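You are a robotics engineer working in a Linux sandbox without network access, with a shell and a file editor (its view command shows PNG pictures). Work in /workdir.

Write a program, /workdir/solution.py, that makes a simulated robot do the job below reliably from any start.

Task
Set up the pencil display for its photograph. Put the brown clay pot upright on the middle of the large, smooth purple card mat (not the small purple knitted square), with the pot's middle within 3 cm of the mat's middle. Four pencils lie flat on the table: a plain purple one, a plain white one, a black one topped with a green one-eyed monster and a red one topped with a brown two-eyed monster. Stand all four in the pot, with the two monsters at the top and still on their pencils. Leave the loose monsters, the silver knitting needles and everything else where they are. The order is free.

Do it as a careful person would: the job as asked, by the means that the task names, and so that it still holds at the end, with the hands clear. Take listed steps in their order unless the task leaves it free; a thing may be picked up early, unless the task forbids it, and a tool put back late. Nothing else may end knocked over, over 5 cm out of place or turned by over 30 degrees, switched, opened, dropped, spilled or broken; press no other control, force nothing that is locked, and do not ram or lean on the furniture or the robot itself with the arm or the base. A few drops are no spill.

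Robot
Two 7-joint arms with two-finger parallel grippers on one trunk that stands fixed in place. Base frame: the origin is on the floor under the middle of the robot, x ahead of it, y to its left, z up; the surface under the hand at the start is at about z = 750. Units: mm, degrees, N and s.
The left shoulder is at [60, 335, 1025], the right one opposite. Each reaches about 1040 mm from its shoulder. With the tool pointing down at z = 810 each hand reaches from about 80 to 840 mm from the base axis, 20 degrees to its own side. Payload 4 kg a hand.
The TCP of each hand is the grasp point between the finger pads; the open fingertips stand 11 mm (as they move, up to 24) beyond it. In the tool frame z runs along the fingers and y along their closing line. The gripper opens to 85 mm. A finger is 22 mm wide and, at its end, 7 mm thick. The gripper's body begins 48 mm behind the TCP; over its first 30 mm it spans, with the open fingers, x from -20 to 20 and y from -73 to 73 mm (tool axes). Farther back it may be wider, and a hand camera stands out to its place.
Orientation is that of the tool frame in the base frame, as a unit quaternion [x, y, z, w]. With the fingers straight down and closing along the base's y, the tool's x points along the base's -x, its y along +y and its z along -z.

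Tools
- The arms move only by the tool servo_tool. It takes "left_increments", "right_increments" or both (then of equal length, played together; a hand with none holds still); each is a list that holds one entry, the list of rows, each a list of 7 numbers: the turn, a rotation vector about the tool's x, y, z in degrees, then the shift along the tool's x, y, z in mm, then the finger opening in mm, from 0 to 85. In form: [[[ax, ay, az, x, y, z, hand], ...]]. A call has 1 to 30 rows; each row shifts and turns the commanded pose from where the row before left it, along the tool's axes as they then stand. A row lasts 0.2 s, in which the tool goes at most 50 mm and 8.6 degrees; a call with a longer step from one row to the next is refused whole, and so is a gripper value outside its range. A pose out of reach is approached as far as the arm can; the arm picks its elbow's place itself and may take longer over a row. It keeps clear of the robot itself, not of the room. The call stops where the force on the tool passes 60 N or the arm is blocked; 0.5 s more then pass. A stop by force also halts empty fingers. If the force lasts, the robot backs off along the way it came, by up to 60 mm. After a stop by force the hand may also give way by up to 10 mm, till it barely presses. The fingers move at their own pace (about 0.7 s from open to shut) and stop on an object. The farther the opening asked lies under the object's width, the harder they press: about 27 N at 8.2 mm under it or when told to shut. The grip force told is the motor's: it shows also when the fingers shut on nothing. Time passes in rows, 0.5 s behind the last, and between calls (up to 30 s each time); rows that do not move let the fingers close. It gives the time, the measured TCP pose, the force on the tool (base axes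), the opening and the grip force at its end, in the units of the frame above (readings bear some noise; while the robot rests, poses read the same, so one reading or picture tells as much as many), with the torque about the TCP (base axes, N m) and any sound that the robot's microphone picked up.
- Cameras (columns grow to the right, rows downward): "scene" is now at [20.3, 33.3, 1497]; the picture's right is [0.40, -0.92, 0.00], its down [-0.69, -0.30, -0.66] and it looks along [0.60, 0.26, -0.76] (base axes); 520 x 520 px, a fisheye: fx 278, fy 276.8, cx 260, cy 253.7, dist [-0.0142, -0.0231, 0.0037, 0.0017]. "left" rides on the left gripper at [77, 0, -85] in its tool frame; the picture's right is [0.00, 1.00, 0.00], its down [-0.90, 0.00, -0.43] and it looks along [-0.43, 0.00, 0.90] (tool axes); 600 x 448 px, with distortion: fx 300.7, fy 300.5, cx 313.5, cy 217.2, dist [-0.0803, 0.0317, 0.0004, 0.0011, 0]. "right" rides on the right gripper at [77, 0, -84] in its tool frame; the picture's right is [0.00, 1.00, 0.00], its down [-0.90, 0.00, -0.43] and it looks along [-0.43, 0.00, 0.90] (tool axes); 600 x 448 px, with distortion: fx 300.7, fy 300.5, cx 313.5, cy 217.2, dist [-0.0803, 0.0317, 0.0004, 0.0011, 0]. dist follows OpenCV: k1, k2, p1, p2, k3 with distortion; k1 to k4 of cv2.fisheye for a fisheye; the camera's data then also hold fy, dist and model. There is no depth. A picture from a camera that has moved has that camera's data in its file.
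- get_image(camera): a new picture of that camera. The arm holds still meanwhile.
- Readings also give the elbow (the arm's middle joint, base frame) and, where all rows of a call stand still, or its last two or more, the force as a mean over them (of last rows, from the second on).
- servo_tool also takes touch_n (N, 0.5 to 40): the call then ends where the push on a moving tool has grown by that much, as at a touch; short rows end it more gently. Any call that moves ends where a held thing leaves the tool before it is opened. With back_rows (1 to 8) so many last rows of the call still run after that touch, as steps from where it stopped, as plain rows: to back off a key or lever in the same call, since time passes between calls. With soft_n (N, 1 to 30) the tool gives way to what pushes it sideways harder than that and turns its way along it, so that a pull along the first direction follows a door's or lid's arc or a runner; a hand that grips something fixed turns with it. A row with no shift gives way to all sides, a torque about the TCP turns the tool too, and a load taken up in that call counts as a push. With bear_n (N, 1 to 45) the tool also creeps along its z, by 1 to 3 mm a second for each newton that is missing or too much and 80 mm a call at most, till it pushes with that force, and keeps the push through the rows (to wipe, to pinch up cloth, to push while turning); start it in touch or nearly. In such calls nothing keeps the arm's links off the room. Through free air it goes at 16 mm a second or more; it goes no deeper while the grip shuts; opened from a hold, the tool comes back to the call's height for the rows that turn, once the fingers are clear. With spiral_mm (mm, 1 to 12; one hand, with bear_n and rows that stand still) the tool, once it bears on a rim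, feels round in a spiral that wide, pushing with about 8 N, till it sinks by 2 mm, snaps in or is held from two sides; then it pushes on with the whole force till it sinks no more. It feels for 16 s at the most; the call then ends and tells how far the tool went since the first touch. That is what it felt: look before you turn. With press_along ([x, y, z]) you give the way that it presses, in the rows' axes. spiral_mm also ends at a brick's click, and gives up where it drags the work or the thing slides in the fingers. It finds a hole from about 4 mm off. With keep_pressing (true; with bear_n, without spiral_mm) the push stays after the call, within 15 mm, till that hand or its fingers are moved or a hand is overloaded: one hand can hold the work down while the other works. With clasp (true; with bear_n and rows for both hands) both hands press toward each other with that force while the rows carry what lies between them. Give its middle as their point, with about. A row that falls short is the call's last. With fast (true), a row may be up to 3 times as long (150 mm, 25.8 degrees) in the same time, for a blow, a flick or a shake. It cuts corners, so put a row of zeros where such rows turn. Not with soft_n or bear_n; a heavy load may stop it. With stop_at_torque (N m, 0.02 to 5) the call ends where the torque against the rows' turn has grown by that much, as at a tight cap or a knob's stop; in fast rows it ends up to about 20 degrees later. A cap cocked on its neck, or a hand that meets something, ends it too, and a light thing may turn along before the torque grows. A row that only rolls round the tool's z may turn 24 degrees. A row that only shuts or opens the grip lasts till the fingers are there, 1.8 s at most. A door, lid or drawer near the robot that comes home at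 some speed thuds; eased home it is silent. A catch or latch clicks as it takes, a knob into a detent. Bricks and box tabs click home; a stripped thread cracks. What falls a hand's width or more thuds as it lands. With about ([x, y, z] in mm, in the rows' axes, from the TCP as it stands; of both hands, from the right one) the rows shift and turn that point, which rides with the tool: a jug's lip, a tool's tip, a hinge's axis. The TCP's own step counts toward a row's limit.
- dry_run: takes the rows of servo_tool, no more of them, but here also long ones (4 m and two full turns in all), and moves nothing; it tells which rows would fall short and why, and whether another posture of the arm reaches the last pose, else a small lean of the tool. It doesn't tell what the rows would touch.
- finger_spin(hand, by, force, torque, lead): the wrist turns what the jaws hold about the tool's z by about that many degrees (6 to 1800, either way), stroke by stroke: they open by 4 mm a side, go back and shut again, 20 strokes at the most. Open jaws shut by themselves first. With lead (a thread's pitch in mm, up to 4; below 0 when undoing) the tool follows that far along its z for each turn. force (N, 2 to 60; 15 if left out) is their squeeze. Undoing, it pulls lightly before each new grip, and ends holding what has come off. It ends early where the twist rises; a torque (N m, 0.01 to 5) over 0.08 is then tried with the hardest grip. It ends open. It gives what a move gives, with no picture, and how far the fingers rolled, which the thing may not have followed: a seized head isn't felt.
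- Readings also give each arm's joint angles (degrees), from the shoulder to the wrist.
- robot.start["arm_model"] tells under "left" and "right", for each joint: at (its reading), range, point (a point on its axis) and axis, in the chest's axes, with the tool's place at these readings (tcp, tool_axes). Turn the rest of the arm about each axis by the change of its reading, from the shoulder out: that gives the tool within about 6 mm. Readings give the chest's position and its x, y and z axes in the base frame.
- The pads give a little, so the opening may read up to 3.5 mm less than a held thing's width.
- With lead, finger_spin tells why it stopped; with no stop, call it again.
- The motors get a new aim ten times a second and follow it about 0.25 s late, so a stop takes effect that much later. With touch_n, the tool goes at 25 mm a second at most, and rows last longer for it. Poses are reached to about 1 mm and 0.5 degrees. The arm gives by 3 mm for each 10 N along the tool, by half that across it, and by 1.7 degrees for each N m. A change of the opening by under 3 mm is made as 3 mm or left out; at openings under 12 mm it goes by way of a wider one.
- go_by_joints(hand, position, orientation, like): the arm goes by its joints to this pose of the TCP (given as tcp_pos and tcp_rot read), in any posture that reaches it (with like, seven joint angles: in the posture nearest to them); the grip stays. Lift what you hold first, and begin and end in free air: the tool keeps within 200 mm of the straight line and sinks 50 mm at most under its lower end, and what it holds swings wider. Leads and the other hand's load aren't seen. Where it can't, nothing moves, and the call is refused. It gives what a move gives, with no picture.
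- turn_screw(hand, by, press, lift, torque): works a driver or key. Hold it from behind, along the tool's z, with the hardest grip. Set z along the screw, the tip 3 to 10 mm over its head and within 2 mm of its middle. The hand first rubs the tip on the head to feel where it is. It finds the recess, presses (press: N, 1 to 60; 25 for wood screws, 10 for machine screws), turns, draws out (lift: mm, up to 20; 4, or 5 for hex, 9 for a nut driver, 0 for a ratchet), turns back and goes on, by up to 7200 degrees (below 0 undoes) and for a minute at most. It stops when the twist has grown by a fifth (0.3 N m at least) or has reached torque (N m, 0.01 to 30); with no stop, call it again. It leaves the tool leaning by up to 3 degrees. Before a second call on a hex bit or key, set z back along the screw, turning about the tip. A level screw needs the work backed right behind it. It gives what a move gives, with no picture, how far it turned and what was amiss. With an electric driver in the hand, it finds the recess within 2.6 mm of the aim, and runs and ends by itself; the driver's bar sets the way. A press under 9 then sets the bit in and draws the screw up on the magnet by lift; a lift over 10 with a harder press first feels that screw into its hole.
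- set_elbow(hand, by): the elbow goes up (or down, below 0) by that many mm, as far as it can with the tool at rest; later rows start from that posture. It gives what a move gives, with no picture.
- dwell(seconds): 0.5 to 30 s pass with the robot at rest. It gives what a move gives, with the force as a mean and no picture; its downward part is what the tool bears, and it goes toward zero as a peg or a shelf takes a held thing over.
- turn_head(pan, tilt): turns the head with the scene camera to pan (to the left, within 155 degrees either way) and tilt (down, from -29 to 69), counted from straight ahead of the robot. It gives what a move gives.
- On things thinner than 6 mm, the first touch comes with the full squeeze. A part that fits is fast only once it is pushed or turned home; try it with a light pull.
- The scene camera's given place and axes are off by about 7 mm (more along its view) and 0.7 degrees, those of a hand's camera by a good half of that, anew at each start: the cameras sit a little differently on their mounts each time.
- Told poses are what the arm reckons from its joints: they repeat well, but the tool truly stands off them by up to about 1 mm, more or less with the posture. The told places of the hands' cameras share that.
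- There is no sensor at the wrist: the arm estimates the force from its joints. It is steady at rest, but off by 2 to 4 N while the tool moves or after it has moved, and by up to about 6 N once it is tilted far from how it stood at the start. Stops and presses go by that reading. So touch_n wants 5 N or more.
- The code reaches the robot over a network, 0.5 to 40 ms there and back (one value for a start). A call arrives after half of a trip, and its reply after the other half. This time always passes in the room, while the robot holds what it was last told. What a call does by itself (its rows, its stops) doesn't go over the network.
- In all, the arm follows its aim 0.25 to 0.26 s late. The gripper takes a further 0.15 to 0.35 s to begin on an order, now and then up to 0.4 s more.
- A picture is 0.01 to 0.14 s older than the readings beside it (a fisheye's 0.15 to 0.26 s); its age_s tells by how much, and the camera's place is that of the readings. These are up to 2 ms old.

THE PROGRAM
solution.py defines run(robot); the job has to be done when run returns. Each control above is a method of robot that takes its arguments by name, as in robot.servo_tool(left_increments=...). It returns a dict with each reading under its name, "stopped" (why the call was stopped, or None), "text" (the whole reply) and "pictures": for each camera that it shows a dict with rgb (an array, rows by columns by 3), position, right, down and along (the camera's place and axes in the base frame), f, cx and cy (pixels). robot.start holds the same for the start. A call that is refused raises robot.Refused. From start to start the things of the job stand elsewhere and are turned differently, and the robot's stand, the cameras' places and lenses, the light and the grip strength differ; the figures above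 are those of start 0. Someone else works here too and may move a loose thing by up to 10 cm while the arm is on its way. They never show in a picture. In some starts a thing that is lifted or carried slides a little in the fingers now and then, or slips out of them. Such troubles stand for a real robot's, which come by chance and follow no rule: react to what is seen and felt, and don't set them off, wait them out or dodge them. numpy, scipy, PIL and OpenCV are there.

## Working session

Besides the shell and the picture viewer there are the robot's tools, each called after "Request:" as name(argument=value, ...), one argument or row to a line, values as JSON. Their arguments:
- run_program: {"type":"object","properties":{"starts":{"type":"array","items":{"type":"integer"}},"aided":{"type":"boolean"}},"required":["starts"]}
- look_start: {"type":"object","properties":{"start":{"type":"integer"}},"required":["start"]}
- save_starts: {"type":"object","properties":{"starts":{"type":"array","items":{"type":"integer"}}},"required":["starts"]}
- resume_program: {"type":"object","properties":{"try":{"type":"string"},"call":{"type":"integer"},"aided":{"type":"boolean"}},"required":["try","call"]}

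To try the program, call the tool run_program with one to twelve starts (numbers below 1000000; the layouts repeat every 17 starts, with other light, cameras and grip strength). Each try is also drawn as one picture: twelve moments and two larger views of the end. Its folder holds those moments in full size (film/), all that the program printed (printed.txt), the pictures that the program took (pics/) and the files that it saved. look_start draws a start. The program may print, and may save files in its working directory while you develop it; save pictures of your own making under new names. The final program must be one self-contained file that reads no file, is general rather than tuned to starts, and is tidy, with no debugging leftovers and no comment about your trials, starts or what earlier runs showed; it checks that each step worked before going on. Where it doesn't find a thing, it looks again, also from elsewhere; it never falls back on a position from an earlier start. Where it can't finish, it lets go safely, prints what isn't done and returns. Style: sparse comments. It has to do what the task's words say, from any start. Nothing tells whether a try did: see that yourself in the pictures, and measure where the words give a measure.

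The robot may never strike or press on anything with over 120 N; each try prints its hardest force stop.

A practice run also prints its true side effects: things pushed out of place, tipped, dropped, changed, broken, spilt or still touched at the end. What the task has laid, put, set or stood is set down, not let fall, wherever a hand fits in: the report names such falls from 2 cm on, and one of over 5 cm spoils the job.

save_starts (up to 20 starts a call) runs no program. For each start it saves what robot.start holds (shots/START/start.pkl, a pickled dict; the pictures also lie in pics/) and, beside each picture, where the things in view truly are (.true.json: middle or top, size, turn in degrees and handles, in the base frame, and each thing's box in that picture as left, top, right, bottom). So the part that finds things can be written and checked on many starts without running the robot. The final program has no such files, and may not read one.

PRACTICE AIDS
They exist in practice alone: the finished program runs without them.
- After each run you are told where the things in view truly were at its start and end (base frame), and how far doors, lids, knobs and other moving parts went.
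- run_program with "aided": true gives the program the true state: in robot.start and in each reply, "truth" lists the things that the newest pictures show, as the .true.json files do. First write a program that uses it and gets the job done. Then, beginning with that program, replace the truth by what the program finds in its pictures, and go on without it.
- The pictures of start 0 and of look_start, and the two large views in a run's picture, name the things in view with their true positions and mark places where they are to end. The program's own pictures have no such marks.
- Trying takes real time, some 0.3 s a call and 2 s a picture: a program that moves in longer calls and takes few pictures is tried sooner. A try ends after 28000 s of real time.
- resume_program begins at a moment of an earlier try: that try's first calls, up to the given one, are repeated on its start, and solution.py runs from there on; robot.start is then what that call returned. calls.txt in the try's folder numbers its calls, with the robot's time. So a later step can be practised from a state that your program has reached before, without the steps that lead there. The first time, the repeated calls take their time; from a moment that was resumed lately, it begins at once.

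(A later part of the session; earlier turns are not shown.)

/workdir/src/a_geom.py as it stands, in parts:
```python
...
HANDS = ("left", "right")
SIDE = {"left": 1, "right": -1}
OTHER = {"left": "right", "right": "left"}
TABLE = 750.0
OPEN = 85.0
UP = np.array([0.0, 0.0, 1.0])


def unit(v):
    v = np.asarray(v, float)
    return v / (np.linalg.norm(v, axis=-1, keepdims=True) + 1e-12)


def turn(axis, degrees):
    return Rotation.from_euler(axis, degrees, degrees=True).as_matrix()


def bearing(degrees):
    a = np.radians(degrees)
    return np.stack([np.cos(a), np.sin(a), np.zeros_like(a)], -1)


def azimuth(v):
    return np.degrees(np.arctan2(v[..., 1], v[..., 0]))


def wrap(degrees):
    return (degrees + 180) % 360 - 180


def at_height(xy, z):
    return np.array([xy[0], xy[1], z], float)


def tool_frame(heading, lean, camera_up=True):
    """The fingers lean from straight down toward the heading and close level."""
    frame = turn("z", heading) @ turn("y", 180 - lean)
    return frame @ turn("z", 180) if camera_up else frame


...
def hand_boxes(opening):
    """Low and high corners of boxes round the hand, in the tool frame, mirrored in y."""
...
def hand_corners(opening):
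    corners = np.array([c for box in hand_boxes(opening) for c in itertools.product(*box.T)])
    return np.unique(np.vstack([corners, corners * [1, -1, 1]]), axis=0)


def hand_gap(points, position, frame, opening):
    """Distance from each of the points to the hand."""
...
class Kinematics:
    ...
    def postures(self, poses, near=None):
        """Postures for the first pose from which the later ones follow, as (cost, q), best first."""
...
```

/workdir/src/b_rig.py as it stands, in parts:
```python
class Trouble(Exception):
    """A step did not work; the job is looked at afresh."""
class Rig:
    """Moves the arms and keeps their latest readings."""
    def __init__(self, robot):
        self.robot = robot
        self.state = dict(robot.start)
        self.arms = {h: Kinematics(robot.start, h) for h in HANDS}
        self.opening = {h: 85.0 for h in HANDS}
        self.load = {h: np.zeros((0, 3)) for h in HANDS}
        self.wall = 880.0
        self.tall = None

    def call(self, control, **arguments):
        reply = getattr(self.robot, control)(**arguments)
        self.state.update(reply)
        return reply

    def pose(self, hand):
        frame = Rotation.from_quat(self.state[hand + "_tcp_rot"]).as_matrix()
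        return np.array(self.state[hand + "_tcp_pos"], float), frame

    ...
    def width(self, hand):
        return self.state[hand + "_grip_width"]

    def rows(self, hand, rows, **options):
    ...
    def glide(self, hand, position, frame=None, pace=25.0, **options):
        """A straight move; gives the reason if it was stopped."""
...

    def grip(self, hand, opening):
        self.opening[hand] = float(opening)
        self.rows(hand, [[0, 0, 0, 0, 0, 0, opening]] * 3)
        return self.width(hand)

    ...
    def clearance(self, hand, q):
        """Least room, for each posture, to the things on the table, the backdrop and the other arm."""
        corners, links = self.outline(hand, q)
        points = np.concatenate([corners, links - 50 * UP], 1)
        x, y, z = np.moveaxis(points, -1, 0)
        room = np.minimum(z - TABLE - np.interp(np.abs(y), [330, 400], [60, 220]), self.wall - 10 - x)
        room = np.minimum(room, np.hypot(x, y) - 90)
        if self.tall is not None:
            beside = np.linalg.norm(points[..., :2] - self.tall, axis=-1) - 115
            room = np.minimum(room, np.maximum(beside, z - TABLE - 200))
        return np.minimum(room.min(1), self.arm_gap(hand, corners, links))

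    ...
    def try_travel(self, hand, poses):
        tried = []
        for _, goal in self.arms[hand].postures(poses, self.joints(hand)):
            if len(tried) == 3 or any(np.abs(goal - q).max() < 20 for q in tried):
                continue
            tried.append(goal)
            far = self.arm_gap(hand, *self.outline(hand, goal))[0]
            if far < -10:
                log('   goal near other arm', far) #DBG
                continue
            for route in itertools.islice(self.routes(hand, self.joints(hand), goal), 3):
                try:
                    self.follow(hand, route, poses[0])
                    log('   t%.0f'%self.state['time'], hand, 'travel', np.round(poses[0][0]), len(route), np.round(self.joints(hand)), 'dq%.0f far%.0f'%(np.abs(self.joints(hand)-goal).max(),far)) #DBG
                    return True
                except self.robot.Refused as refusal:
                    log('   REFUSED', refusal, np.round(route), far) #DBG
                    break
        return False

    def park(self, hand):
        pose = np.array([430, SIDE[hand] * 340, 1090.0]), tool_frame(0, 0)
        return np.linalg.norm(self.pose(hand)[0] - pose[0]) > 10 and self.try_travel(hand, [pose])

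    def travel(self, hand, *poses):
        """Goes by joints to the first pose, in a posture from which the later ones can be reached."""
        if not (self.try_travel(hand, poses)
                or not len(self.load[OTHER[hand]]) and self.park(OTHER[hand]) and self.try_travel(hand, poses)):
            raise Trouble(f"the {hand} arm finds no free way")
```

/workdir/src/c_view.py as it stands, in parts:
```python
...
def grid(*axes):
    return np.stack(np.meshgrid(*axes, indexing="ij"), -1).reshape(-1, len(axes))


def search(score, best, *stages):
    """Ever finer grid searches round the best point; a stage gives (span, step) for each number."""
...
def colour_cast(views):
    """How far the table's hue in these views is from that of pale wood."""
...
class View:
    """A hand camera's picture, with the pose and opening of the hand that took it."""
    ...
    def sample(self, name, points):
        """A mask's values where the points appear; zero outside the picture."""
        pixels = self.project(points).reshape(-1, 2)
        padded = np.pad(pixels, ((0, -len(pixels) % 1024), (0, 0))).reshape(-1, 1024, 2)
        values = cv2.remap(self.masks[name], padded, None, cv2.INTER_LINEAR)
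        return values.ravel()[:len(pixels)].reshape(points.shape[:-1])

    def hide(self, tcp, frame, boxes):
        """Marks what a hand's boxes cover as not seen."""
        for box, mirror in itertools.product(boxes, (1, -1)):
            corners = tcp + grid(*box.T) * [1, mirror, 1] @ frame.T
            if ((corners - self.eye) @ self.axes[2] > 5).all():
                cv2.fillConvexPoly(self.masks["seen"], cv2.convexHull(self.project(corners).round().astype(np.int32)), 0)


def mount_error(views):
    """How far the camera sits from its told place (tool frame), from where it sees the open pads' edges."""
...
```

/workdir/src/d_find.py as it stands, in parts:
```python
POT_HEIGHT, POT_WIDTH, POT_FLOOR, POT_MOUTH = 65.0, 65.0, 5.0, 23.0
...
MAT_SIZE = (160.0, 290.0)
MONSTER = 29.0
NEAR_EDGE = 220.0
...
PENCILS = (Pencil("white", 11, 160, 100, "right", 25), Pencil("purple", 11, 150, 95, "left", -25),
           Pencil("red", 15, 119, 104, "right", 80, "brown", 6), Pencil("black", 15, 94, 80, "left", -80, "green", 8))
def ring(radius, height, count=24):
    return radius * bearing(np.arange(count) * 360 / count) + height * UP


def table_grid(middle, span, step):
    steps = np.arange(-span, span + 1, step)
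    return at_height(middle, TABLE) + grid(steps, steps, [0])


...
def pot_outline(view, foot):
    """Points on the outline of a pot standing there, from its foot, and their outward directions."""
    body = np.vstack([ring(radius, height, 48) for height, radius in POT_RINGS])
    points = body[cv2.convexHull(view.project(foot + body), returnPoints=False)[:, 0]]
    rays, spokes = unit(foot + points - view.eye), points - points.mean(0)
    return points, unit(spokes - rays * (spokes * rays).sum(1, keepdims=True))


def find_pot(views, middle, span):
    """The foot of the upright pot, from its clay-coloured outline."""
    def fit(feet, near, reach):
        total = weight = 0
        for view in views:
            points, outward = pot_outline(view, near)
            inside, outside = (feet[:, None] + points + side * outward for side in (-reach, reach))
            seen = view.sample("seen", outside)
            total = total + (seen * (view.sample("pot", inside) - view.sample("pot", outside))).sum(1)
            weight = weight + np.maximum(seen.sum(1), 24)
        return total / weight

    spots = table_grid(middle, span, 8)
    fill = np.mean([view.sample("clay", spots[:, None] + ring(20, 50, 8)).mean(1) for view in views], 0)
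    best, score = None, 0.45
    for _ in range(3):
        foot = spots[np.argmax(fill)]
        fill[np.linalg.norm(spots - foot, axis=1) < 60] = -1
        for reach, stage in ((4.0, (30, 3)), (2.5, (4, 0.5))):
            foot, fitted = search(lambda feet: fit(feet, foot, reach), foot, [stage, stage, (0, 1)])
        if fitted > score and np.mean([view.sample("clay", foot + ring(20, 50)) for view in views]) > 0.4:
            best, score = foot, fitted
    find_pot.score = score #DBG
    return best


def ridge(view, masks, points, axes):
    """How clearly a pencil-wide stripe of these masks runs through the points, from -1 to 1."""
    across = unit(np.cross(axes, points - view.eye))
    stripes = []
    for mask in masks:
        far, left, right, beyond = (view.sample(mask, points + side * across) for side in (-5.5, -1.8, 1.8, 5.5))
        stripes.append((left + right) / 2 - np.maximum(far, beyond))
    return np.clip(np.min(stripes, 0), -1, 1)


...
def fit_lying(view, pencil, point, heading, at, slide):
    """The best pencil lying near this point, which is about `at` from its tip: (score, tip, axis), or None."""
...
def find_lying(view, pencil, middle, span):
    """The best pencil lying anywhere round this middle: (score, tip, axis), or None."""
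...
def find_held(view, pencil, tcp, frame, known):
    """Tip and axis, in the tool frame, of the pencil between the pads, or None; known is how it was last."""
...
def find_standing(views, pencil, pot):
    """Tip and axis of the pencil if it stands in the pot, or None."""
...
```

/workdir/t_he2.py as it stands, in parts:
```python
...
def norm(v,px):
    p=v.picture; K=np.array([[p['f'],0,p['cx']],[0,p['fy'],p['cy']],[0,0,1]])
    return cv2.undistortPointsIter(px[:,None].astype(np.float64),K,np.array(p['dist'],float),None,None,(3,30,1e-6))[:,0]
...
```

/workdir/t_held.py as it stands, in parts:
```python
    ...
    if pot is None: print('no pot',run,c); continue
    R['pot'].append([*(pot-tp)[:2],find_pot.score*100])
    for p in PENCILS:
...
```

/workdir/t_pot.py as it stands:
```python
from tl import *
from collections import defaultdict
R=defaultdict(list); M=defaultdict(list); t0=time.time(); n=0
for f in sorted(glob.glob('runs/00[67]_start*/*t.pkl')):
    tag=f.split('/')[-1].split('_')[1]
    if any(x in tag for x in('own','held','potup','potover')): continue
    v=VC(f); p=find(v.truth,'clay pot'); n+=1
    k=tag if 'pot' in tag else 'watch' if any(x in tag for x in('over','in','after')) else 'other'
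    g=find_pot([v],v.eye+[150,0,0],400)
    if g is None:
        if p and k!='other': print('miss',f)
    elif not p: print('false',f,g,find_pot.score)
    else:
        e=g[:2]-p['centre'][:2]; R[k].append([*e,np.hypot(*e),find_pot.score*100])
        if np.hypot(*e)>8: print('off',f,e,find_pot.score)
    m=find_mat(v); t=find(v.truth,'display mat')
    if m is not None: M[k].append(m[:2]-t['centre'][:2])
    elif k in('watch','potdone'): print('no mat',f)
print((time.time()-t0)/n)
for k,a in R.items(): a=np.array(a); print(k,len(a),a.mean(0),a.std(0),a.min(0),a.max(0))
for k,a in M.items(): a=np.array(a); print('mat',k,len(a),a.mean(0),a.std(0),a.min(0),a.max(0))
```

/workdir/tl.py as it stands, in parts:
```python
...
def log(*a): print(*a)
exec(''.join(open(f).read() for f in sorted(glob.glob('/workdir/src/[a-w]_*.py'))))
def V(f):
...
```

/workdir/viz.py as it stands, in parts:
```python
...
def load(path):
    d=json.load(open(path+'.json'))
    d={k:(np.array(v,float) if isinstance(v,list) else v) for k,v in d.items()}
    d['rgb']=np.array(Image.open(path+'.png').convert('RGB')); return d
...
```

```bash
cd /workdir && cat > src/e_plan.py <<'E'


@dataclass
class Grasp:
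    hand: str
    position: np.ndarray
    frame: np.ndarray
    opening: float

    def backed(self, by):
        """The pose on the way in, so far before the grasp."""
        return self.position + by * unit(UP - self.frame[:, 2]), self.frame


def angle_between(frame, other):
    return np.degrees(Rotation.from_matrix(frame.T @ other).magnitude())


def shortfall(room, wanted):
    return np.maximum(0, wanted - room)


def pencil_balls(pencil, tips, axes):
    """Centres and radii of balls that make up the pencil."""
    along = np.r_[np.arange(0, pencil.shaft + 1, 6.0), [pencil.shaft + MONSTER] * bool(pencil.monster)]
    return tips[..., None, :] + along[:, None] * axes[..., None, :], np.where(along > pencil.shaft + 1, MONSTER - 3, 4.0)


def display_balls(pot, standing):
    """Balls that make up the pot, if given, and the pencils in it."""
    parts = [pencil_balls(pencil, *line) for pencil, line in standing.items()]
    if pot is not None:
        parts += [(pot + ring(28, height, 16), np.full(16, 5.0)) for height in (25, 45, 61)]
    centres, radii = zip((np.zeros((1, 3)), np.zeros(1)), *parts)
    return np.vstack(centres), np.concatenate(radii)


def hand_room(positions, frames, opening, balls, wall):
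    """For each pose, the hand's distance to the balls and to the backdrop."""
    corners = positions[:, None] + hand_corners(opening) @ frames.transpose(0, 2, 1)
    gaps = hand_gap(balls[0], positions[:, None], frames, opening) - balls[1]
    return np.minimum(gaps.min(1), wall - corners[..., 0].max(1))


def clutter(view, points):
    """Share of the points that the view does not show against bare table."""
    seen = view.sample("seen", points)
    return (seen * (1 - view.sample("bare", points)) + 0.15 * (1 - seen)).mean(-1)


def holding_frames(held_axis, axes, forwards):
    """Tool frames that give the held pencil these axes, with the fingers pointing about forwards."""
    normal = np.cross(held_axis, [0, 1, 0]) * np.sign(held_axis[0])
    normals = unit(forwards - axes * (forwards * axes).sum(-1, keepdims=True))
    return np.stack([axes, np.cross(normals, axes), normals], -1) @ np.array([held_axis, np.cross(normal, held_axis), normal])


def cheapest(costs, limit, build):
    """The cheapest choice under the limit for which build gives a plan."""
    for i in np.argsort(costs)[:120]:
        plan = costs[i] < limit and build(i)
        if plan:
            log('   plan cost %.1f' % costs[i], 'best %.1f' % costs.min()) #DBG
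            return plan
    return None


def plan_pot_grasp(rig, view, pot, goal, standing):
    """A grasp round the pot's belly, from the side, that also serves at the goal."""
    choices = grid([1, -1], [20, 0, 40, -20, 60], [40, 52, 64])
    side, heading, lean = choices.T
    frames = np.array([tool_frame(-s * h, slope) for s, h, slope in choices])
    positions = pot + 33 * UP - 4 * frames[:, :, 2]
    fingers = grid([-12, 12], [-62, -52, -42, 42, 52, 62], [-25, -8, 12])
    room = np.min([hand_room(positions + by * unit(UP - frames[:, :, 2]), frames, OPEN,
                             display_balls(None, standing), rig.wall) for by in (0, 30, 70)], 0)
    costs = np.abs(heading - 20) / 20 + (lean - 40) / 8 - side * (pot[1] + goal[1]) / 200 + shortfall(room, 10) \
        + 20 * clutter(view, positions[:, None] + fingers @ frames.transpose(0, 2, 1))

    def build(i):
        grasp = Grasp(HANDS[int(side[i] < 0)], positions[i], frames[i], OPEN)
        poses = [grasp.backed(150), grasp.backed(0), (grasp.position + goal - pot + 30 * UP, grasp.frame)]
        return rig.arms[grasp.hand].postures(poses) and grasp

    return cheapest(costs, 25, build)


def plan_pencil_grasp(rig, view, pencil, line, balls, retry):
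    """A fingertip grasp on a lying pencil, from straight above where that can be reached."""
    tip, axis = line
    shifts = [0, -8, -18, -30] if pencil.monster else [0, -10, 10, -20, 22, -35, 35]
    choices = grid([1, -1], shifts, [30, 18], [0, 180], [0, 15, -15, 30, -30, 45, -45], [0, 12, -12])
    choices = choices[(choices[:, 5] == 0) | (choices[:, 2] < 20)]
    side, shift, opening, flip, pitch, roll = choices.T
    frames = Rotation.from_euler("ZYX", np.c_[azimuth(axis) + flip, pitch + 180, roll], degrees=True).as_matrix() @ turn("z", 180)
    spots = tip + (pencil.grip + shift)[:, None] * axis
    spots[:, 2] = TABLE + 3.8
    pinch = np.c_[7 * np.clip(-4 * frames[:, 2, 0], -1, 1), np.zeros(len(choices)), np.full(len(choices), 20.2)]
    positions = spots - (frames @ pinch[..., None])[..., 0]

    own = pencil_balls(pencil, tip, axis)
    room = np.min([hand_room(positions + by * unit(UP - frames[:, :, 2]), frames, 30, balls, rig.wall) for by in (0, 40, 90)], 0)
    if pencil.monster:
        room = np.minimum(room, 10 + hand_room(positions, frames, 30, (own[0][-1:], own[1][-1:]), 1e4))
    corners = positions[:, None] + hand_corners(30) @ frames.transpose(0, 2, 1)
    behind = hand_corners(30)[:, 2] < -40
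    prints = grid([-12, -4, 4, 12], [-1.0, -0.75, -0.5, 0.5, 0.75, 1.0], [0])
    prints = spots[:, None] + (prints * np.c_[np.ones(len(choices)), opening / 2 + 10, opening][:, None]) \
        @ turn("z", azimuth(axis)).T - 3 * UP
    costs = 3.0 * (side != SIDE[pencil.hand]) + np.abs(shift + 10 * (retry % 3)) / 8 + 1.5 * (opening < 30) + 4.0 * (flip > 0) \
        + np.abs(pitch) / 6 + np.abs(roll) / 1.5 + shortfall(room, 8) + 25 * clutter(view, prints) \
        + shortfall(corners[:, behind, 2].min(1) - TABLE, 20)
    reach = np.linalg.norm(positions - 300 * frames[:, :, 2] - np.c_[np.full(len(side), 60), 335 * side, np.full(len(side), 1025)], axis=1)

    def build(i):
        grasp = Grasp(HANDS[int(side[i] < 0)], positions[i], frames[i], opening[i])
        return rig.arms[grasp.hand].postures([grasp.backed(125), grasp.backed(0)]) and grasp

    return cheapest(costs + 100 * (reach > 760), 40, build)


def plan_insertion(rig, hand, pencil, held, pot, standing, retry):
    """The tool frame and the tip's way into the pot, from a place before it down to its floor."""
    choices = grid(np.arange(-180, 180, 10), [5, 0, -5, 9], np.arange(0, 61, 10))
    swing, offset, heading = choices.T
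    toward, forwards = bearing(pencil.azimuth + swing), bearing(-SIDE[hand] * heading)
    axes = np.cos(np.radians(24)) * UP + np.sin(np.radians(24)) * toward
    frames = holding_frames(held[1], axes, forwards)
    floor = pot + (POT_FLOOR + 3) * UP - 12 * toward + offset[:, None] * np.cross(UP, toward)
    over = floor + 20 * toward + 77 * UP
    ways = np.stack([over - 115 * forwards + 25 * UP, over + 20 * UP, over, floor + 52 * axes, floor], 1)

    costs = np.abs(swing) / 20 + np.abs(offset - 5) / 5 + np.abs(heading - (30 if pencil.monster else 20)) / 15
    costs = costs + 2 * (np.abs(swing) + np.abs(offset - 5) < 1) * retry
    balls, (centres, radii) = display_balls(pot, standing), display_balls(None, standing)
    crowding = np.zeros((3, len(choices)))
    for step, tips in enumerate([(ways[:, 0] + ways[:, 1]) / 2, ways[:, 1], ways[:, 3], ways[:, 4]]):
        positions = tips - frames @ held[0]
        corners = positions[:, None] + hand_corners(22) @ frames.transpose(0, 2, 1)
        table = corners[..., 2] - TABLE - np.interp(np.linalg.norm((corners - pot)[..., :2], axis=-1), [100, 200], [10, 45])
        room = np.minimum(hand_room(positions, frames, 22 if step == 3 else 8, balls, rig.wall), table.min(1))
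        mine, sizes = pencil_balls(pencil, tips, axes)
        gaps = np.linalg.norm(mine[:, :, None] - centres, axis=-1) - sizes[:, None] - radii
        bulky = (sizes[:, None] + radii > 10) | (mine[:, :, None, 2] > pot[2] + POT_HEIGHT + 25)
        crowding = np.maximum(crowding, [shortfall(room, 8) / 2, shortfall(gaps.min((1, 2)), 1) / 5,
                                         shortfall(np.where(bulky, gaps, 99).min((1, 2)), 6) / 3])
        costs = costs + shortfall(rig.wall - (mine[..., 0] + sizes).max(1), 5) / 4
    costs = costs + crowding.sum(0)

    def build(i):
        poses = [(tip - frames[i] @ held[0], frames[i]) for tip in ways[i, [0, 2, 4]]]
        log('   insertion', choices[i], crowding[:, i]) #DBG
        return rig.arms[hand].postures(poses) and (frames[i], ways[i])

    return cheapest(costs, 8 + 2 * retry, build)


def plan_lay_down(rig, views, hand, pencil, held):
    """A pose that lays the held pencil on a bare part of the table, within easy reach."""
    choices = grid(np.arange(380, 621, 20), np.arange(-200, 201, 20), np.arange(0, 360, 30))
    spots, axes = np.c_[choices[:, :2], np.full(len(choices), TABLE)], bearing(choices[:, 2])
    patch = grid(np.arange(-130, 101, 12), [-45, -30, -15, 0, 15, 30, 45])
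    points = spots[:, None] + patch[:, [0]] * axes[:, None] + patch[:, [1]] * np.cross(UP, axes)[:, None]
    free = np.max([view.sample("bare", points) * view.sample("seen", points) for view in views], 0).mean(1)
    costs = 200 * (1 - free) + np.linalg.norm(spots[:, :2] - [500, 60 * SIDE[hand]], axis=1) / 100 \
        + shortfall(points[..., 0].min(1), NEAR_EDGE + 60)
    slope = np.degrees(np.arctan(held[1][2] / held[1][0])) + np.sign(held[1][0]) * pencil.rise
    level = np.radians(np.clip(slope, -45, 45))
    frames = holding_frames(np.sign(held[1][0]) * np.array([np.cos(level), 0, np.sin(level)]), axes, -UP)

    def build(i):
        grasp = Grasp(hand, spots[i] + 28 * UP, frames[i], 30)
        return rig.arms[hand].postures([(grasp.position + 130 * UP, frames[i]), grasp.backed(0)]) and grasp

    return cheapest(costs, 1e3, build)
E
cat > src/f_job.py <<'E'


OVERVIEWS = ((400, 0), (620, 0), (850, 0), (420, 220), (420, -220), (650, 220), (650, -220), (850, 150), (850, -150))


class Job:
    def __init__(self, robot):
        self.rig = Rig(robot)
        self.gauge = {hand: [] for hand in HANDS}
        self.calibration = {}
        for hand in HANDS:
            self.calibrate(hand, robot.start["pictures"][hand])
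        self.overviews = {}
        self.mat = self.pot = None
        self.standing, self.released = {}, set()
        self.tries = dict.fromkeys(PENCILS, 0)
        self.inspected = False

    def calibrate(self, hand, picture):
        self.gauge[hand].append(View(picture, *self.rig.pose(hand), OPEN))
        self.calibration[hand] = mount_error(self.gauge[hand]), colour_cast(self.gauge[hand])

    def look(self, hand):
        rig = self.rig
        picture = rig.call("get_image", camera=hand)["pictures"][hand]
        if len(self.gauge[hand]) < 3 and rig.width(hand) > OPEN - 1:
            self.calibrate(hand, picture)
        view = View(picture, *rig.pose(hand), rig.width(hand), *self.calibration[hand])
        view.hide(*rig.pose(OTHER[hand]), hand_boxes(rig.width(OTHER[hand])))
        return view

    def overview(self, spot, hand):
        """A picture from high above this spot of the table."""
        hand = hand if spot[1] == 0 else HANDS[spot[1] < 0]
        eye = np.array([min(spot[0], 620), spot[1] + 40 * SIDE[hand] * (spot[1] == 0), TABLE + 390])
        frame = tool_frame(0, 12 + np.degrees(np.arctan2(spot[0] - eye[0], 390)))
        self.rig.travel(hand, (eye - frame @ CAMERA, frame))
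        self.overviews[spot] = self.look(hand)
        return self.overviews[spot]

    def survey(self, name, find, hand):
        """What find sees in the stored overviews or else in new ones, with the view that showed it."""
        for spot in OVERVIEWS:
            try:
                view = self.overviews.get(spot) or self.overview(spot, hand)
            except Trouble:
                continue
            found = find(view)
            if found is not None:
                return found, view
        self.overviews.clear()
        raise Trouble(f"the {name} is nowhere to be seen")

    def watch(self, hand, side=48):
        """A picture of the pot from low beside it, against the backdrop."""
        pot = self.pot if self.pot is not None else self.mat
        frame = tool_frame(-SIDE[hand] * (side + 8), 60, camera_up=False)
        eye = at_height(pot, TABLE + 175) - 360 * bearing(-SIDE[hand] * side)
        self.rig.travel(hand, (eye - frame @ CAMERA, frame))
        return self.look(hand)

    def find_mat(self):
        for spot in OVERVIEWS[:3]:
            self.overviews.get(spot) or self.overview(spot, "right")
        self.mat, _ = self.survey("mat", find_mat, "right")
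        self.rig.wall, self.rig.middle = self.mat[0] + MAT_SIZE[0] / 2 + 15, self.mat[1]

    def pot_is_placed(self):
        return self.pot is not None and np.linalg.norm(self.pot - self.mat) < (24 if self.standing else 12)

    def reach_pot(self):
        """Brings the open fingers round the pot, looking at every stage."""
        rig = self.rig
        if self.pot is None:
            self.pot, view = self.survey("pot", lambda view: find_pot([view], view.eye + [100, 0, 0], 420), "right")
        else:
            view = self.last_view
        for _ in range(6):
            grasp = plan_pot_grasp(rig, view, self.pot, self.mat, self.standing)
            if not grasp:
                raise Trouble("the pot cannot be grasped where it stands")
            rig.grip(grasp.hand, OPEN)
            rig.travel(grasp.hand, grasp.backed(150), grasp.backed(0), (grasp.position + self.mat - self.pot, grasp.frame))
            for by in (150, 75, 35, 0):
                stopped = by < 150 and rig.glide(grasp.hand, *grasp.backed(by), pace=12, touch_n=10)
                view = self.look(grasp.hand)
                pot = find_pot([view], self.pot, 140)
                if stopped or pot is None or np.linalg.norm(pot - self.pot) > (12 if by == 150 else 5):
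                    break
                grasp.position, self.pot = grasp.position + pot - self.pot, pot
            else:
                return grasp
            rig.glide(grasp.hand, *grasp.backed(150))
            view = self.look(grasp.hand)
            self.pot = find_pot([view], self.pot, 200)
            if self.pot is None:
                self.overviews.clear()
                raise Trouble("the pot is no longer where it was")
        self.last_view = view
        raise Trouble("the pot does not stay still")

    def place_pot(self):
        rig = self.rig
        grasp = self.reach_pot()
        hand, hang = grasp.hand, self.pot - grasp.position
        self.pot, self.inspected, rig.tall = None, False, None
        try:
            if abs(rig.grip(hand, 0) - POT_WIDTH) > 6:
                raise Trouble("the fingers did not close round the pot")
            target = rig.pose(hand)[0] + hang + 30 * UP
            for _ in range(30):
                stopped = rig.glide(hand, target - hang, grasp.frame, pace=12)
                foot = fit_pot([self.look(hand)], rig.pose(hand)[0] + hang, 30)
                if stopped or foot is None or abs(rig.width(hand) - POT_WIDTH) > 8:
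                    raise Trouble("the pot left the fingers")
                slide = foot - rig.pose(hand)[0] - hang
                log('   carry', foot, slide, rig.width(hand)) #DBG
                hang = hang + slide * (np.linalg.norm(slide) > 6)
                here = rig.pose(hand)[0] + hang
                left = np.linalg.norm((self.mat - here)[:2])
                if left < 3:
                    break
                target = at_height(here + (self.mat - here) * min(1, 70 / left) * (here[2] > TABLE + 20), TABLE + 30)
            self.pot = self.mat
        finally:
            position = rig.pose(hand)[0]
            if abs(rig.width(hand) - POT_WIDTH) < 8:
                rig.lower(hand, TABLE - 4 - hang[2])
            rig.grip(hand, OPEN)
            grasp.position = rig.pose(hand)[0]
            rig.glide(hand, *grasp.backed(60), pace=12)
            rig.glide(hand, *grasp.backed(170))
            self.last_view = self.look(hand)
            self.pot = find_pot([self.last_view], position, 160)
            if self.pot is None:
                self.overviews.clear()

    def inspect(self):
        """Finds the pot, the mat and the pencils that stand in the pot, from both sides."""
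        rig = self.rig
        rig.tall = self.pot[:2]
        for hand in sorted(HANDS, key=lambda h: -rig.pose(h)[0][0]):
            rig.grip(hand, OPEN)
            self.watch(hand, look=False)
        views = [self.look(hand) for hand in HANDS]
        self.last_view, self.watched = views[0], dict(zip(HANDS, views))
        self.pot = find_pot(views, self.pot, 140)
        if self.pot is None:
            self.overviews.clear()
            raise Trouble("the pot is not seen upright on the mat")
        mats = [mat for mat in map(find_mat, views) if mat is not None]
        if mats and np.linalg.norm(np.mean(mats, 0) - self.mat) > 12:
            self.mat = np.mean(mats, 0)
        self.standing = {}
        for side in (None, 15, 30):
            if side:
                views.append(self.watch(HANDS[side > 20], side))
            for pencil in self.released - set(self.standing):
                line = find_standing(views, pencil, self.pot)
                log('   standing?', pencil.colour, find_standing.last) #DBG
                if line:
                    self.standing[pencil] = line
            if len(self.standing) == len(self.released):
                break
        self.released, self.inspected = set(self.standing), True

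    def reach_pencil(self, pencil):
        """Brings the open fingertips down to the table round a lying pencil, looking at every stage."""
        rig = self.rig

        def find(view, span=420, middle=None):
            fit = find_lying(view, pencil, view.eye + [100, 0, 0] if middle is None else middle, span)
            return fit[1:] if fit and fit[0] > 0.3 else None

        line, view = self.survey(f"{pencil.colour} pencil", find, pencil.hand)
        balls, planned = display_balls(self.pot, self.standing), None
        for _ in range(8):
            grasp = plan_pencil_grasp(rig, view, pencil, line, balls, self.tries[pencil] - 1)
            if not grasp:
                raise Trouble(f"the {pencil.colour} pencil cannot be grasped where it lies")
            hand = grasp.hand
            rig.grip(hand, grasp.opening)
            rig.travel(hand, grasp.backed(125), grasp.backed(0))
            if planned and planned.hand == hand and np.linalg.norm(planned.position - grasp.position) < 25 \
                    and angle_between(planned.frame, grasp.frame) < 10:
                line = self.descend(grasp, pencil, line)
                if line:
                    return grasp, line
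                rig.glide(hand, *grasp.backed(125))
            planned, view = grasp, self.look(hand)
            line = find(view, 220, grasp.position)
            if line is None:
                break
        self.overviews.clear()
        raise Trouble(f"the {pencil.colour} pencil is no longer where it was")

    def descend(self, grasp, pencil, line):
        """The pencil's line once the fingertips touch the table, or None if it is not between them."""
        rig, hand = self.rig, grasp.hand
        for by in (55, 16, 0):
            if by:
                stopped = rig.glide(hand, *grasp.backed(by), pace=15, touch_n=8)
            else:
                rig.glide(hand, grasp.position + 7 * UP, grasp.frame, pace=5, touch_n=8)
                rig.lower(hand, grasp.position[2] - 7)
                stopped = rig.pose(hand)[0][2] > grasp.position[2] + 3.5
                log('   touch', rig.pose(hand)[0] - grasp.position) #DBG
                rig.shift(hand, 0.7 * UP)
            spot = line[0] + pencil.grip * line[1]
            fit = fit_lying(self.look(hand), pencil, spot, azimuth(line[1]), pencil.grip, 0)
            log('   descend', by, fit_lying.last[-1], fit and fit[1] + pencil.grip * fit[2] - spot) #DBG
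            if stopped or not fit:
                return None
            aside = (fit[1] + pencil.grip * fit[2] - spot) @ grasp.frame[:, 1]
            if abs(aside) > 5 or abs(wrap(azimuth(fit[2]) - azimuth(line[1]))) > 5:
                return None
            grasp.position, line = grasp.position + aside * grasp.frame[:, 1] * (by > 0), fit[1:]
        return line

    def hold(self, hand, pencil, held):
        ends = np.array([0, pencil.shaft + 2 * MONSTER * bool(pencil.monster)])
        self.rig.load[hand] = held[0] + ends[:, None] * held[1]

    def let_go(self, hand, opening):
        self.rig.grip(hand, opening)
        self.rig.load[hand] = np.zeros((0, 3))

    def holds_pencil(self, hand):
        return self.rig.opening[hand] == 0 and 3.5 < self.rig.width(hand) < 10

    def move_pencil(self, pencil):
        """Picks the pencil up and stands it in the pot, or lays it down again if it sits badly in the fingers."""
        rig = self.rig
        grasp, (tip, axis) = self.reach_pencil(pencil)
        hand = grasp.hand
        rig.grip(hand, 0)
        position, frame = rig.pose(hand)
        self.held = (tip - position) @ frame * [1, 0, 1], unit(axis @ frame * [1, 0, 1])
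        log('   held', self.held, rig.width(hand)) #DBG
        try:
            if not self.holds_pencil(hand):
                self.let_go(hand, grasp.opening)
            self.hold(hand, pencil, self.held)
            rig.glide(hand, *grasp.backed(110 if pencil.monster else 145), pace=15)
            if not self.holds_pencil(hand):
                raise Trouble(f"the {pencil.colour} pencil is not in the fingers")
            self.stand(hand, pencil)
        finally:
            if self.holds_pencil(hand):
                self.lay_down(hand, pencil)
            self.let_go(hand, OPEN)
            if pencil not in self.released:
                self.overviews.clear()

    def see_held(self, hand, pencil):
        """Measures the held pencil with the other hand's camera; tells whether it or the pot has shifted."""
        if not self.holds_pencil(hand):
            raise Trouble(f"the {pencil.colour} pencil left the fingers")
        view = self.watch(OTHER[hand])
        held, before = find_held(view, pencil, *self.rig.pose(hand), self.held), self.held
        log('   see_held', find_held.last) #DBG
        if held is None:
            raise Trouble(f"the {pencil.colour} pencil is not seen in the fingers")
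        self.held = held
        self.hold(hand, pencil, held)
        pots = [find_pot([v], self.pot, 140) for v in (self.watched[OTHER[hand]], view)]
        drift = np.zeros(3) if pots[0] is None or pots[1] is None else pots[1] - pots[0]
        log('   drift', drift) #DBG
        if np.linalg.norm(drift) > 10:
            self.pot, self.watched[OTHER[hand]], self.inspected = self.pot + drift, view, False
            self.standing = {other: (tip + drift, axis) for other, (tip, axis) in self.standing.items()}
            return True
        return held[1] @ before[1] < np.cos(np.radians(6)) or np.linalg.norm(held[0] - before[0]) > 16

    def stand(self, hand, pencil):
        rig, jams = self.rig, 0
        for _ in range(6):
            plan = plan_insertion(rig, hand, pencil, self.held, self.pot, self.standing, jams + (self.tries[pencil] > 2))
            if not plan:
                raise Trouble(f"the {pencil.colour} pencil sits badly in the fingers")
            frame, way = plan
            rig.travel(hand, *[(tip - frame @ self.held[0], frame) for tip in way[[0, 2, 4]]])
            if self.see_held(hand, pencil):
                continue
            self.inspected = False
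            try:
                for tip, pace, check in zip(way[1:], (20, 10, 8, 5), (True, False, True, False)):
                    goal = tip - frame @ self.held[0]
                    if rig.glide(hand, goal, frame, pace, touch_n=6):
                        rig.glide(hand, goal, frame, 3, touch_n=5)
                    short = np.linalg.norm(rig.pose(hand)[0] - goal)
                    jams += short > 15
                    if short > 15 or check and self.see_held(hand, pencil):
                        break
                else:
                    if not self.holds_pencil(hand):
                        raise Trouble(f"the {pencil.colour} pencil left the fingers")
                    self.let_go(hand, 22)
                    return
            finally:
                self.withdraw(hand, pencil, way[0] - way[1])
        raise Trouble(f"the {pencil.colour} pencil does not go into the pot")

    def withdraw(self, hand, pencil, away):
        """Leaves the pot, drawing the pencil out first if it is still held."""
        rig = self.rig
        position, frame = rig.pose(hand)
        if self.holds_pencil(hand):
            tip, axis = position + frame @ self.held[0], frame @ self.held[1]
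            if axis[2] > 0.7 and tip[2] < TABLE + POT_HEIGHT:
                rig.shift(hand, axis * (TABLE + POT_HEIGHT + 6 - tip[2]) / axis[2], pace=8)
            rise = shortfall((rig.pose(hand)[0] + frame @ self.held[0])[2], TABLE + POT_HEIGHT + 40)
            rig.shift(hand, rise * UP, pace=12)
        if self.holds_pencil(hand):
            rig.shift(hand, away, pace=15)
        else:
            self.released.add(pencil)
            self.let_go(hand, 22)
            rig.shift(hand, -40 * frame[:, 2], pace=10)
            rig.shift(hand, -90 * frame[:, 2] + 20 * UP)

    def lay_down(self, hand, pencil):
        rig = self.rig
        place = plan_lay_down(rig, self.table_views, hand, pencil, self.held)
        if not place:
            raise Trouble("there is no place to lay the pencil")
        rig.travel(hand, (place.position + 130 * UP, place.frame), place.backed(0))
        rig.glide(hand, place.position + 50 * UP, pace=10, touch_n=6)
        rig.lower(hand, TABLE + 10)
        rig.shift(hand, 1.5 * UP)
        self.let_go(hand, place.opening)
        rig.glide(hand, *place.backed(125), pace=15)

    def step(self):
        """Does the next thing that is needed; false once there is none."""
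        if self.mat is None:
            self.find_mat()
            self.table_views = list(self.overviews.values())
        elif not self.pot_is_placed():
            self.place_pot()
        elif not self.inspected:
            self.inspect()
        else:
            waiting = [pencil for pencil in PENCILS if pencil not in self.standing and self.tries[pencil] < 6]
            if not waiting:
                return False
            self.tries[waiting[0]] += 1
            self.move_pencil(waiting[0])
        return True

    def finish(self):
        for hand in HANDS:
            self.rig.park(hand)
        undone = [f"the {pencil.colour} pencil is not in the pot" for pencil in PENCILS if pencil not in self.standing]
        if self.mat is None or not self.pot_is_placed():
            undone.insert(0, "the pot is not on the middle of the mat")
        print("Not done: " + "; ".join(undone) if undone else "The display is set up.")


def run(robot):
    job, troubles = Job(robot), 0
    job.rig.park("left")
    for _ in range(60):
        try:
            if troubles > 14 or not job.step():
                break
        except (Trouble, robot.Refused) as trouble:
            troubles += 1
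            print(f"Looking again: {trouble}")
            log('TROUBLE', trouble) #DBG
    job.finish()
E
python - <<'E'
s=open('/workdir/src/f_job.py').read()
s=s.replace('''    def watch(self, hand, side=48):
        """A picture of the pot from low beside it, against the backdrop."""
        pot = self.pot if self.pot is not None else self.mat
''','''    def take_post(self, hand, side=48):
        """Brings the camera low beside the mat, where it sees the pot against the backdrop."""
''').replace("eye = at_height(pot, TABLE + 175)","eye = at_height(self.mat, TABLE + 175)").replace('''        self.rig.travel(hand, (eye - frame @ CAMERA, frame))
        return self.look(hand)
''','''        self.rig.travel(hand, (eye - frame @ CAMERA, frame))

    def watch(self, hand, side=48):
        self.take_post(hand, side)
        return self.look(hand)
''').replace("self.watch(hand, look=False)","self.take_post(hand)")
open('/workdir/src/f_job.py','w').write(s)

s=open('/workdir/src/a_geom.py').read()
s=s.replace("OPEN = 85.0\n","OPEN = 85.0\nCAMERA = np.array([77.0, 0.0, -84.5])\n")
open('/workdir/src/a_geom.py','w').write(s)

s=open('/workdir/src/b_rig.py').read()
s=s.replace("        self.wall = 880.0\n","        self.wall, self.middle = 880.0, 0.0\n").replace("np.interp(np.abs(y), [330, 400]","np.interp(np.abs(y - self.middle), [330, 400]")
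s=s.replace('''    def grip(self, hand, opening):
        self.opening[hand] = float(opening)
        self.rows(hand, [[0, 0, 0, 0, 0, 0, opening]] * 3)
''','''    def lower(self, hand, height):
        """Goes straight down till something is touched, at most to this height."""
        return self.glide(hand, at_height(self.pose(hand)[0], height), pace=3, touch_n=5)

    def grip(self, hand, opening):
        if opening != self.opening[hand]:
            self.opening[hand] = float(opening)
            self.rows(hand, [[0, 0, 0, 0, 0, 0, opening]] * 3)
''')
s=s.replace('''        tried = []
        for _, goal''','''        position, frame = self.pose(hand)
        distance, angle = np.linalg.norm(position - poses[0][0]), angle_between(frame, poses[0][1])
        if distance < 30 and angle < 12:
            return distance < 4 and angle < 1.5 or not self.glide(hand, *poses[0])
        tried = []
        for _, goal''')
open('/workdir/src/b_rig.py','w').write(s)

s=open('/workdir/src/e_plan.py').read()
ab='''def angle_between(frame, other):
    return np.degrees(Rotation.from_matrix(frame.T @ other).magnitude())


'''
s=s.replace(ab,''); open('/workdir/src/e_plan.py','w').write(s)
s=open('/workdir/src/a_geom.py').read()
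s=s.replace('def at_height',ab+'def at_height'); open('/workdir/src/a_geom.py','w').write(s)

s=open('/workdir/src/d_find.py').read()
a=s.index('def find_pot'); b=s.index('def ridge')
s=s[:a]+'''def fit_pot(views, foot, sink=0):
    """The foot of the upright pot whose outline fits best near here, up to sink lower, or None."""
    def contrast(feet, outlines, reach):
        total = weight = 0
        for view, (points, outward) in zip(views, outlines):
            inside, outside = (feet[:, None] + points + side * outward for side in (-reach, reach))
            seen = view.sample("seen", outside)
            total = total + (seen * (view.sample("pot", inside) - view.sample("pot", outside))).sum(1)
            weight = weight + np.maximum(seen.sum(1), 24)
        return total / weight

    for reach, stage in ((4.0, [(30, 3), (30, 3), (sink, 5)]), (2.0, [(4, 0.5), (4, 0.5), (min(sink, 5), 1)])):
        outlines = [pot_outline(view, foot) for view in views]
        foot, score = search(lambda feet: contrast(feet, outlines, reach), foot, stage)
    clay = np.mean([view.sample("clay", foot + ring(27, 63)) for view in views])
    fit_pot.last = (round(float(score), 2), round(float(clay), 2)) #DBG
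    return foot if score > 0.42 and clay > 0.3 else None


def find_pot(views, middle, span):
    spots = table_grid(middle, span, 8)
    fill = np.mean([view.sample("clay", spots[:, None] + np.vstack([ring(24, 60, 8), ring(12, 35, 4)])).mean(1)
                    for view in views], 0)
    for _ in range(3):
        spot = spots[np.argmax(fill)]
        fill[np.linalg.norm(spots - spot, axis=1) < 60] = -1
        foot = fit_pot(views, spot)
        if foot is not None:
            return foot
    return None


'''+s[b:]
open('/workdir/src/d_find.py','w').write(s)
for f in('t_pot.py','t_held.py'):
    s=open('/workdir/'+f).read().replace('find_pot.score*100','fit_pot.last[0]*100,fit_pot.last[1]*100').replace('find_pot.score','fit_pot.last'); open('/workdir/'+f,'w').write(s)
E
cat > src/z_dbg.py <<'E'


import pickle, time, traceback
np.set_printoptions(precision=1, suppress=True, linewidth=200)
def log(*a):
    with open('log.txt', 'a') as f: print(*a, file=f)
SPEC={'white':('blunt pencil',160),'purple':('blunt pencil',150),'black':('pencil',135),'red':('pencil',157)}
def _find(tr,name,L=None):
    for t in tr:
        if t['name']==name and 'centre' in t and (L is None or t['size'][2]==L): return t
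_N=[0]; _look=Job.look
def look(self,hand):
    v=_look(self,hand); _N[0]+=1
    st=[f.name for f in traceback.extract_stack() if f.name not in('watch','look','wrapped')][-1]
    tr=self.rig.state.get('truth')
    pickle.dump((v.picture,{k:x for k,x in self.rig.state.items() if k not in('pictures','text','truth')},tr,self.calibration[hand]),open(f'{_N[0]:03d}_{st}_{hand}.pkl','wb'))
    s=''
    if tr:
        for k,a in [('pot',('clay pot',))]+list(SPEC.items()):
            t=_find(tr,*a)
            if t: s+=f" {k}{tuple(int(x) for x in t['centre'])}/{t['tilt']}".replace(', ',',')
    log(f'  look {_N[0]} {st} {hand} t{self.rig.state["time"]:.0f}',s)
    return v
Job.look=look
def _wrap(name):
    f=getattr(Job,name)
    def wrapped(self,*a):
        log('>',name,*[getattr(x,'colour',x) for x in a if isinstance(x,(str,Pencil))],'t%.0f'%self.rig.state['time'],'cpu%.0f'%time.process_time())
        r=f(self,*a)
        if name in('inspect','place_pot','find_mat'): log('   = mat',self.mat,'pot',self.pot,[(p.colour,round(float(azimuth(l[1]))),round(float(np.degrees(np.arccos(l[1][2]))))) for p,l in self.standing.items()])
        return r
    setattr(Job,name,wrapped)
for _n in('find_mat','place_pot','inspect','move_pencil','stand','withdraw','lay_down','finish'): _wrap(_n)
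E
cat > build.sh <<'E'
#!/bin/bash
# build.sh dev | final
cd /workdir
if [ "$1" = final ]; then cat src/[a-f]_*.py | grep -v '#DBG$' | python -c "import sys,re; print(re.sub(r'\n{4,}','\n\n\n',sys.stdin.read()),end='')" > solution.py
else cat src/[a-f]_*.py src/z_dbg.py > solution.py; fi
python -m py_compile solution.py && wc -l solution.py
E
chmod +x build.sh; ./build.sh dev; python t_pot.py | grep -v '^off' | tail -20
```

```text
1240 solution.py
miss runs/007_start13/46_blackin_right.pkl
miss runs/007_start3/04_potapp_right.pkl
miss runs/007_start5/16_whitein_left.pkl
miss runs/007_start5/17_whiteafter_left.pkl
miss runs/007_start5/28_purpleafter_left.pkl
miss runs/007_start5/34_redover_left.pkl
miss runs/007_start5/37_redafter_left.pkl
miss runs/007_start7/41_blackin_right.pkl
miss runs/007_start8/46_blackin_right.pkl
0.04988236259258791
potpre 17 [-0.3 -0.2  0.9 96.8 96.1] [ 0.7  0.6  0.5 12.7 12.1] [-1.9 -1.5  0.3 46.  48. ] [  1.1   1.3   2.3 100.  100. ]
potat 6 [ 0.9  0.5  1.2 95.  99.3] [0.6 0.4 0.5 3.7 1.5] [-0.  -0.1  0.3 89.  96. ] [  1.5   1.    1.7 100.  100. ]
potdone 16 [ 0.3  0.5  1.5 87.  98.9] [1.1 1.  0.7 5.2 1.1] [-2.2 -2.1  0.5 78.  97. ] [  2.    1.8   2.7  93.  100. ]
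watch 202 [ 1.8 -0.6  4.4 64.3 53.1] [ 3.1  3.5  2.4  8.5 12.9] [-4.5 -7.3  0.  47.  30. ] [ 9.1  7.8 11.9 88.  87. ]
other 1 [-1.9  1.5  2.4 91.  91. ] [0. 0. 0. 0. 0.] [-1.9  1.5  2.4 91.  91. ] [-1.9  1.5  2.4 91.  91. ]
potapp 33 [-0.1 -0.   1.2 98.2 95.5] [ 1.2  0.7  0.6  7.3 11.5] [-2.  -1.3  0.1 58.  32. ] [  2.    1.8   2.2 100.  100. ]
mat potpre 18 [0.1 0.6] [1.5 1.5] [-3.1 -2.5] [2.7 2.8]
mat potdone 16 [-0.4 -0.1] [1.1 1.4] [-3.  -2.7] [1.5 2.7]
mat watch 231 [-0.1 -0.9] [2.9 3. ] [-5.7 -7.2] [6.2 7.4]
mat potapp 9 [-0.5  0.3] [2.5 1.8] [-7.5 -2.5] [1.2 3.1]
```

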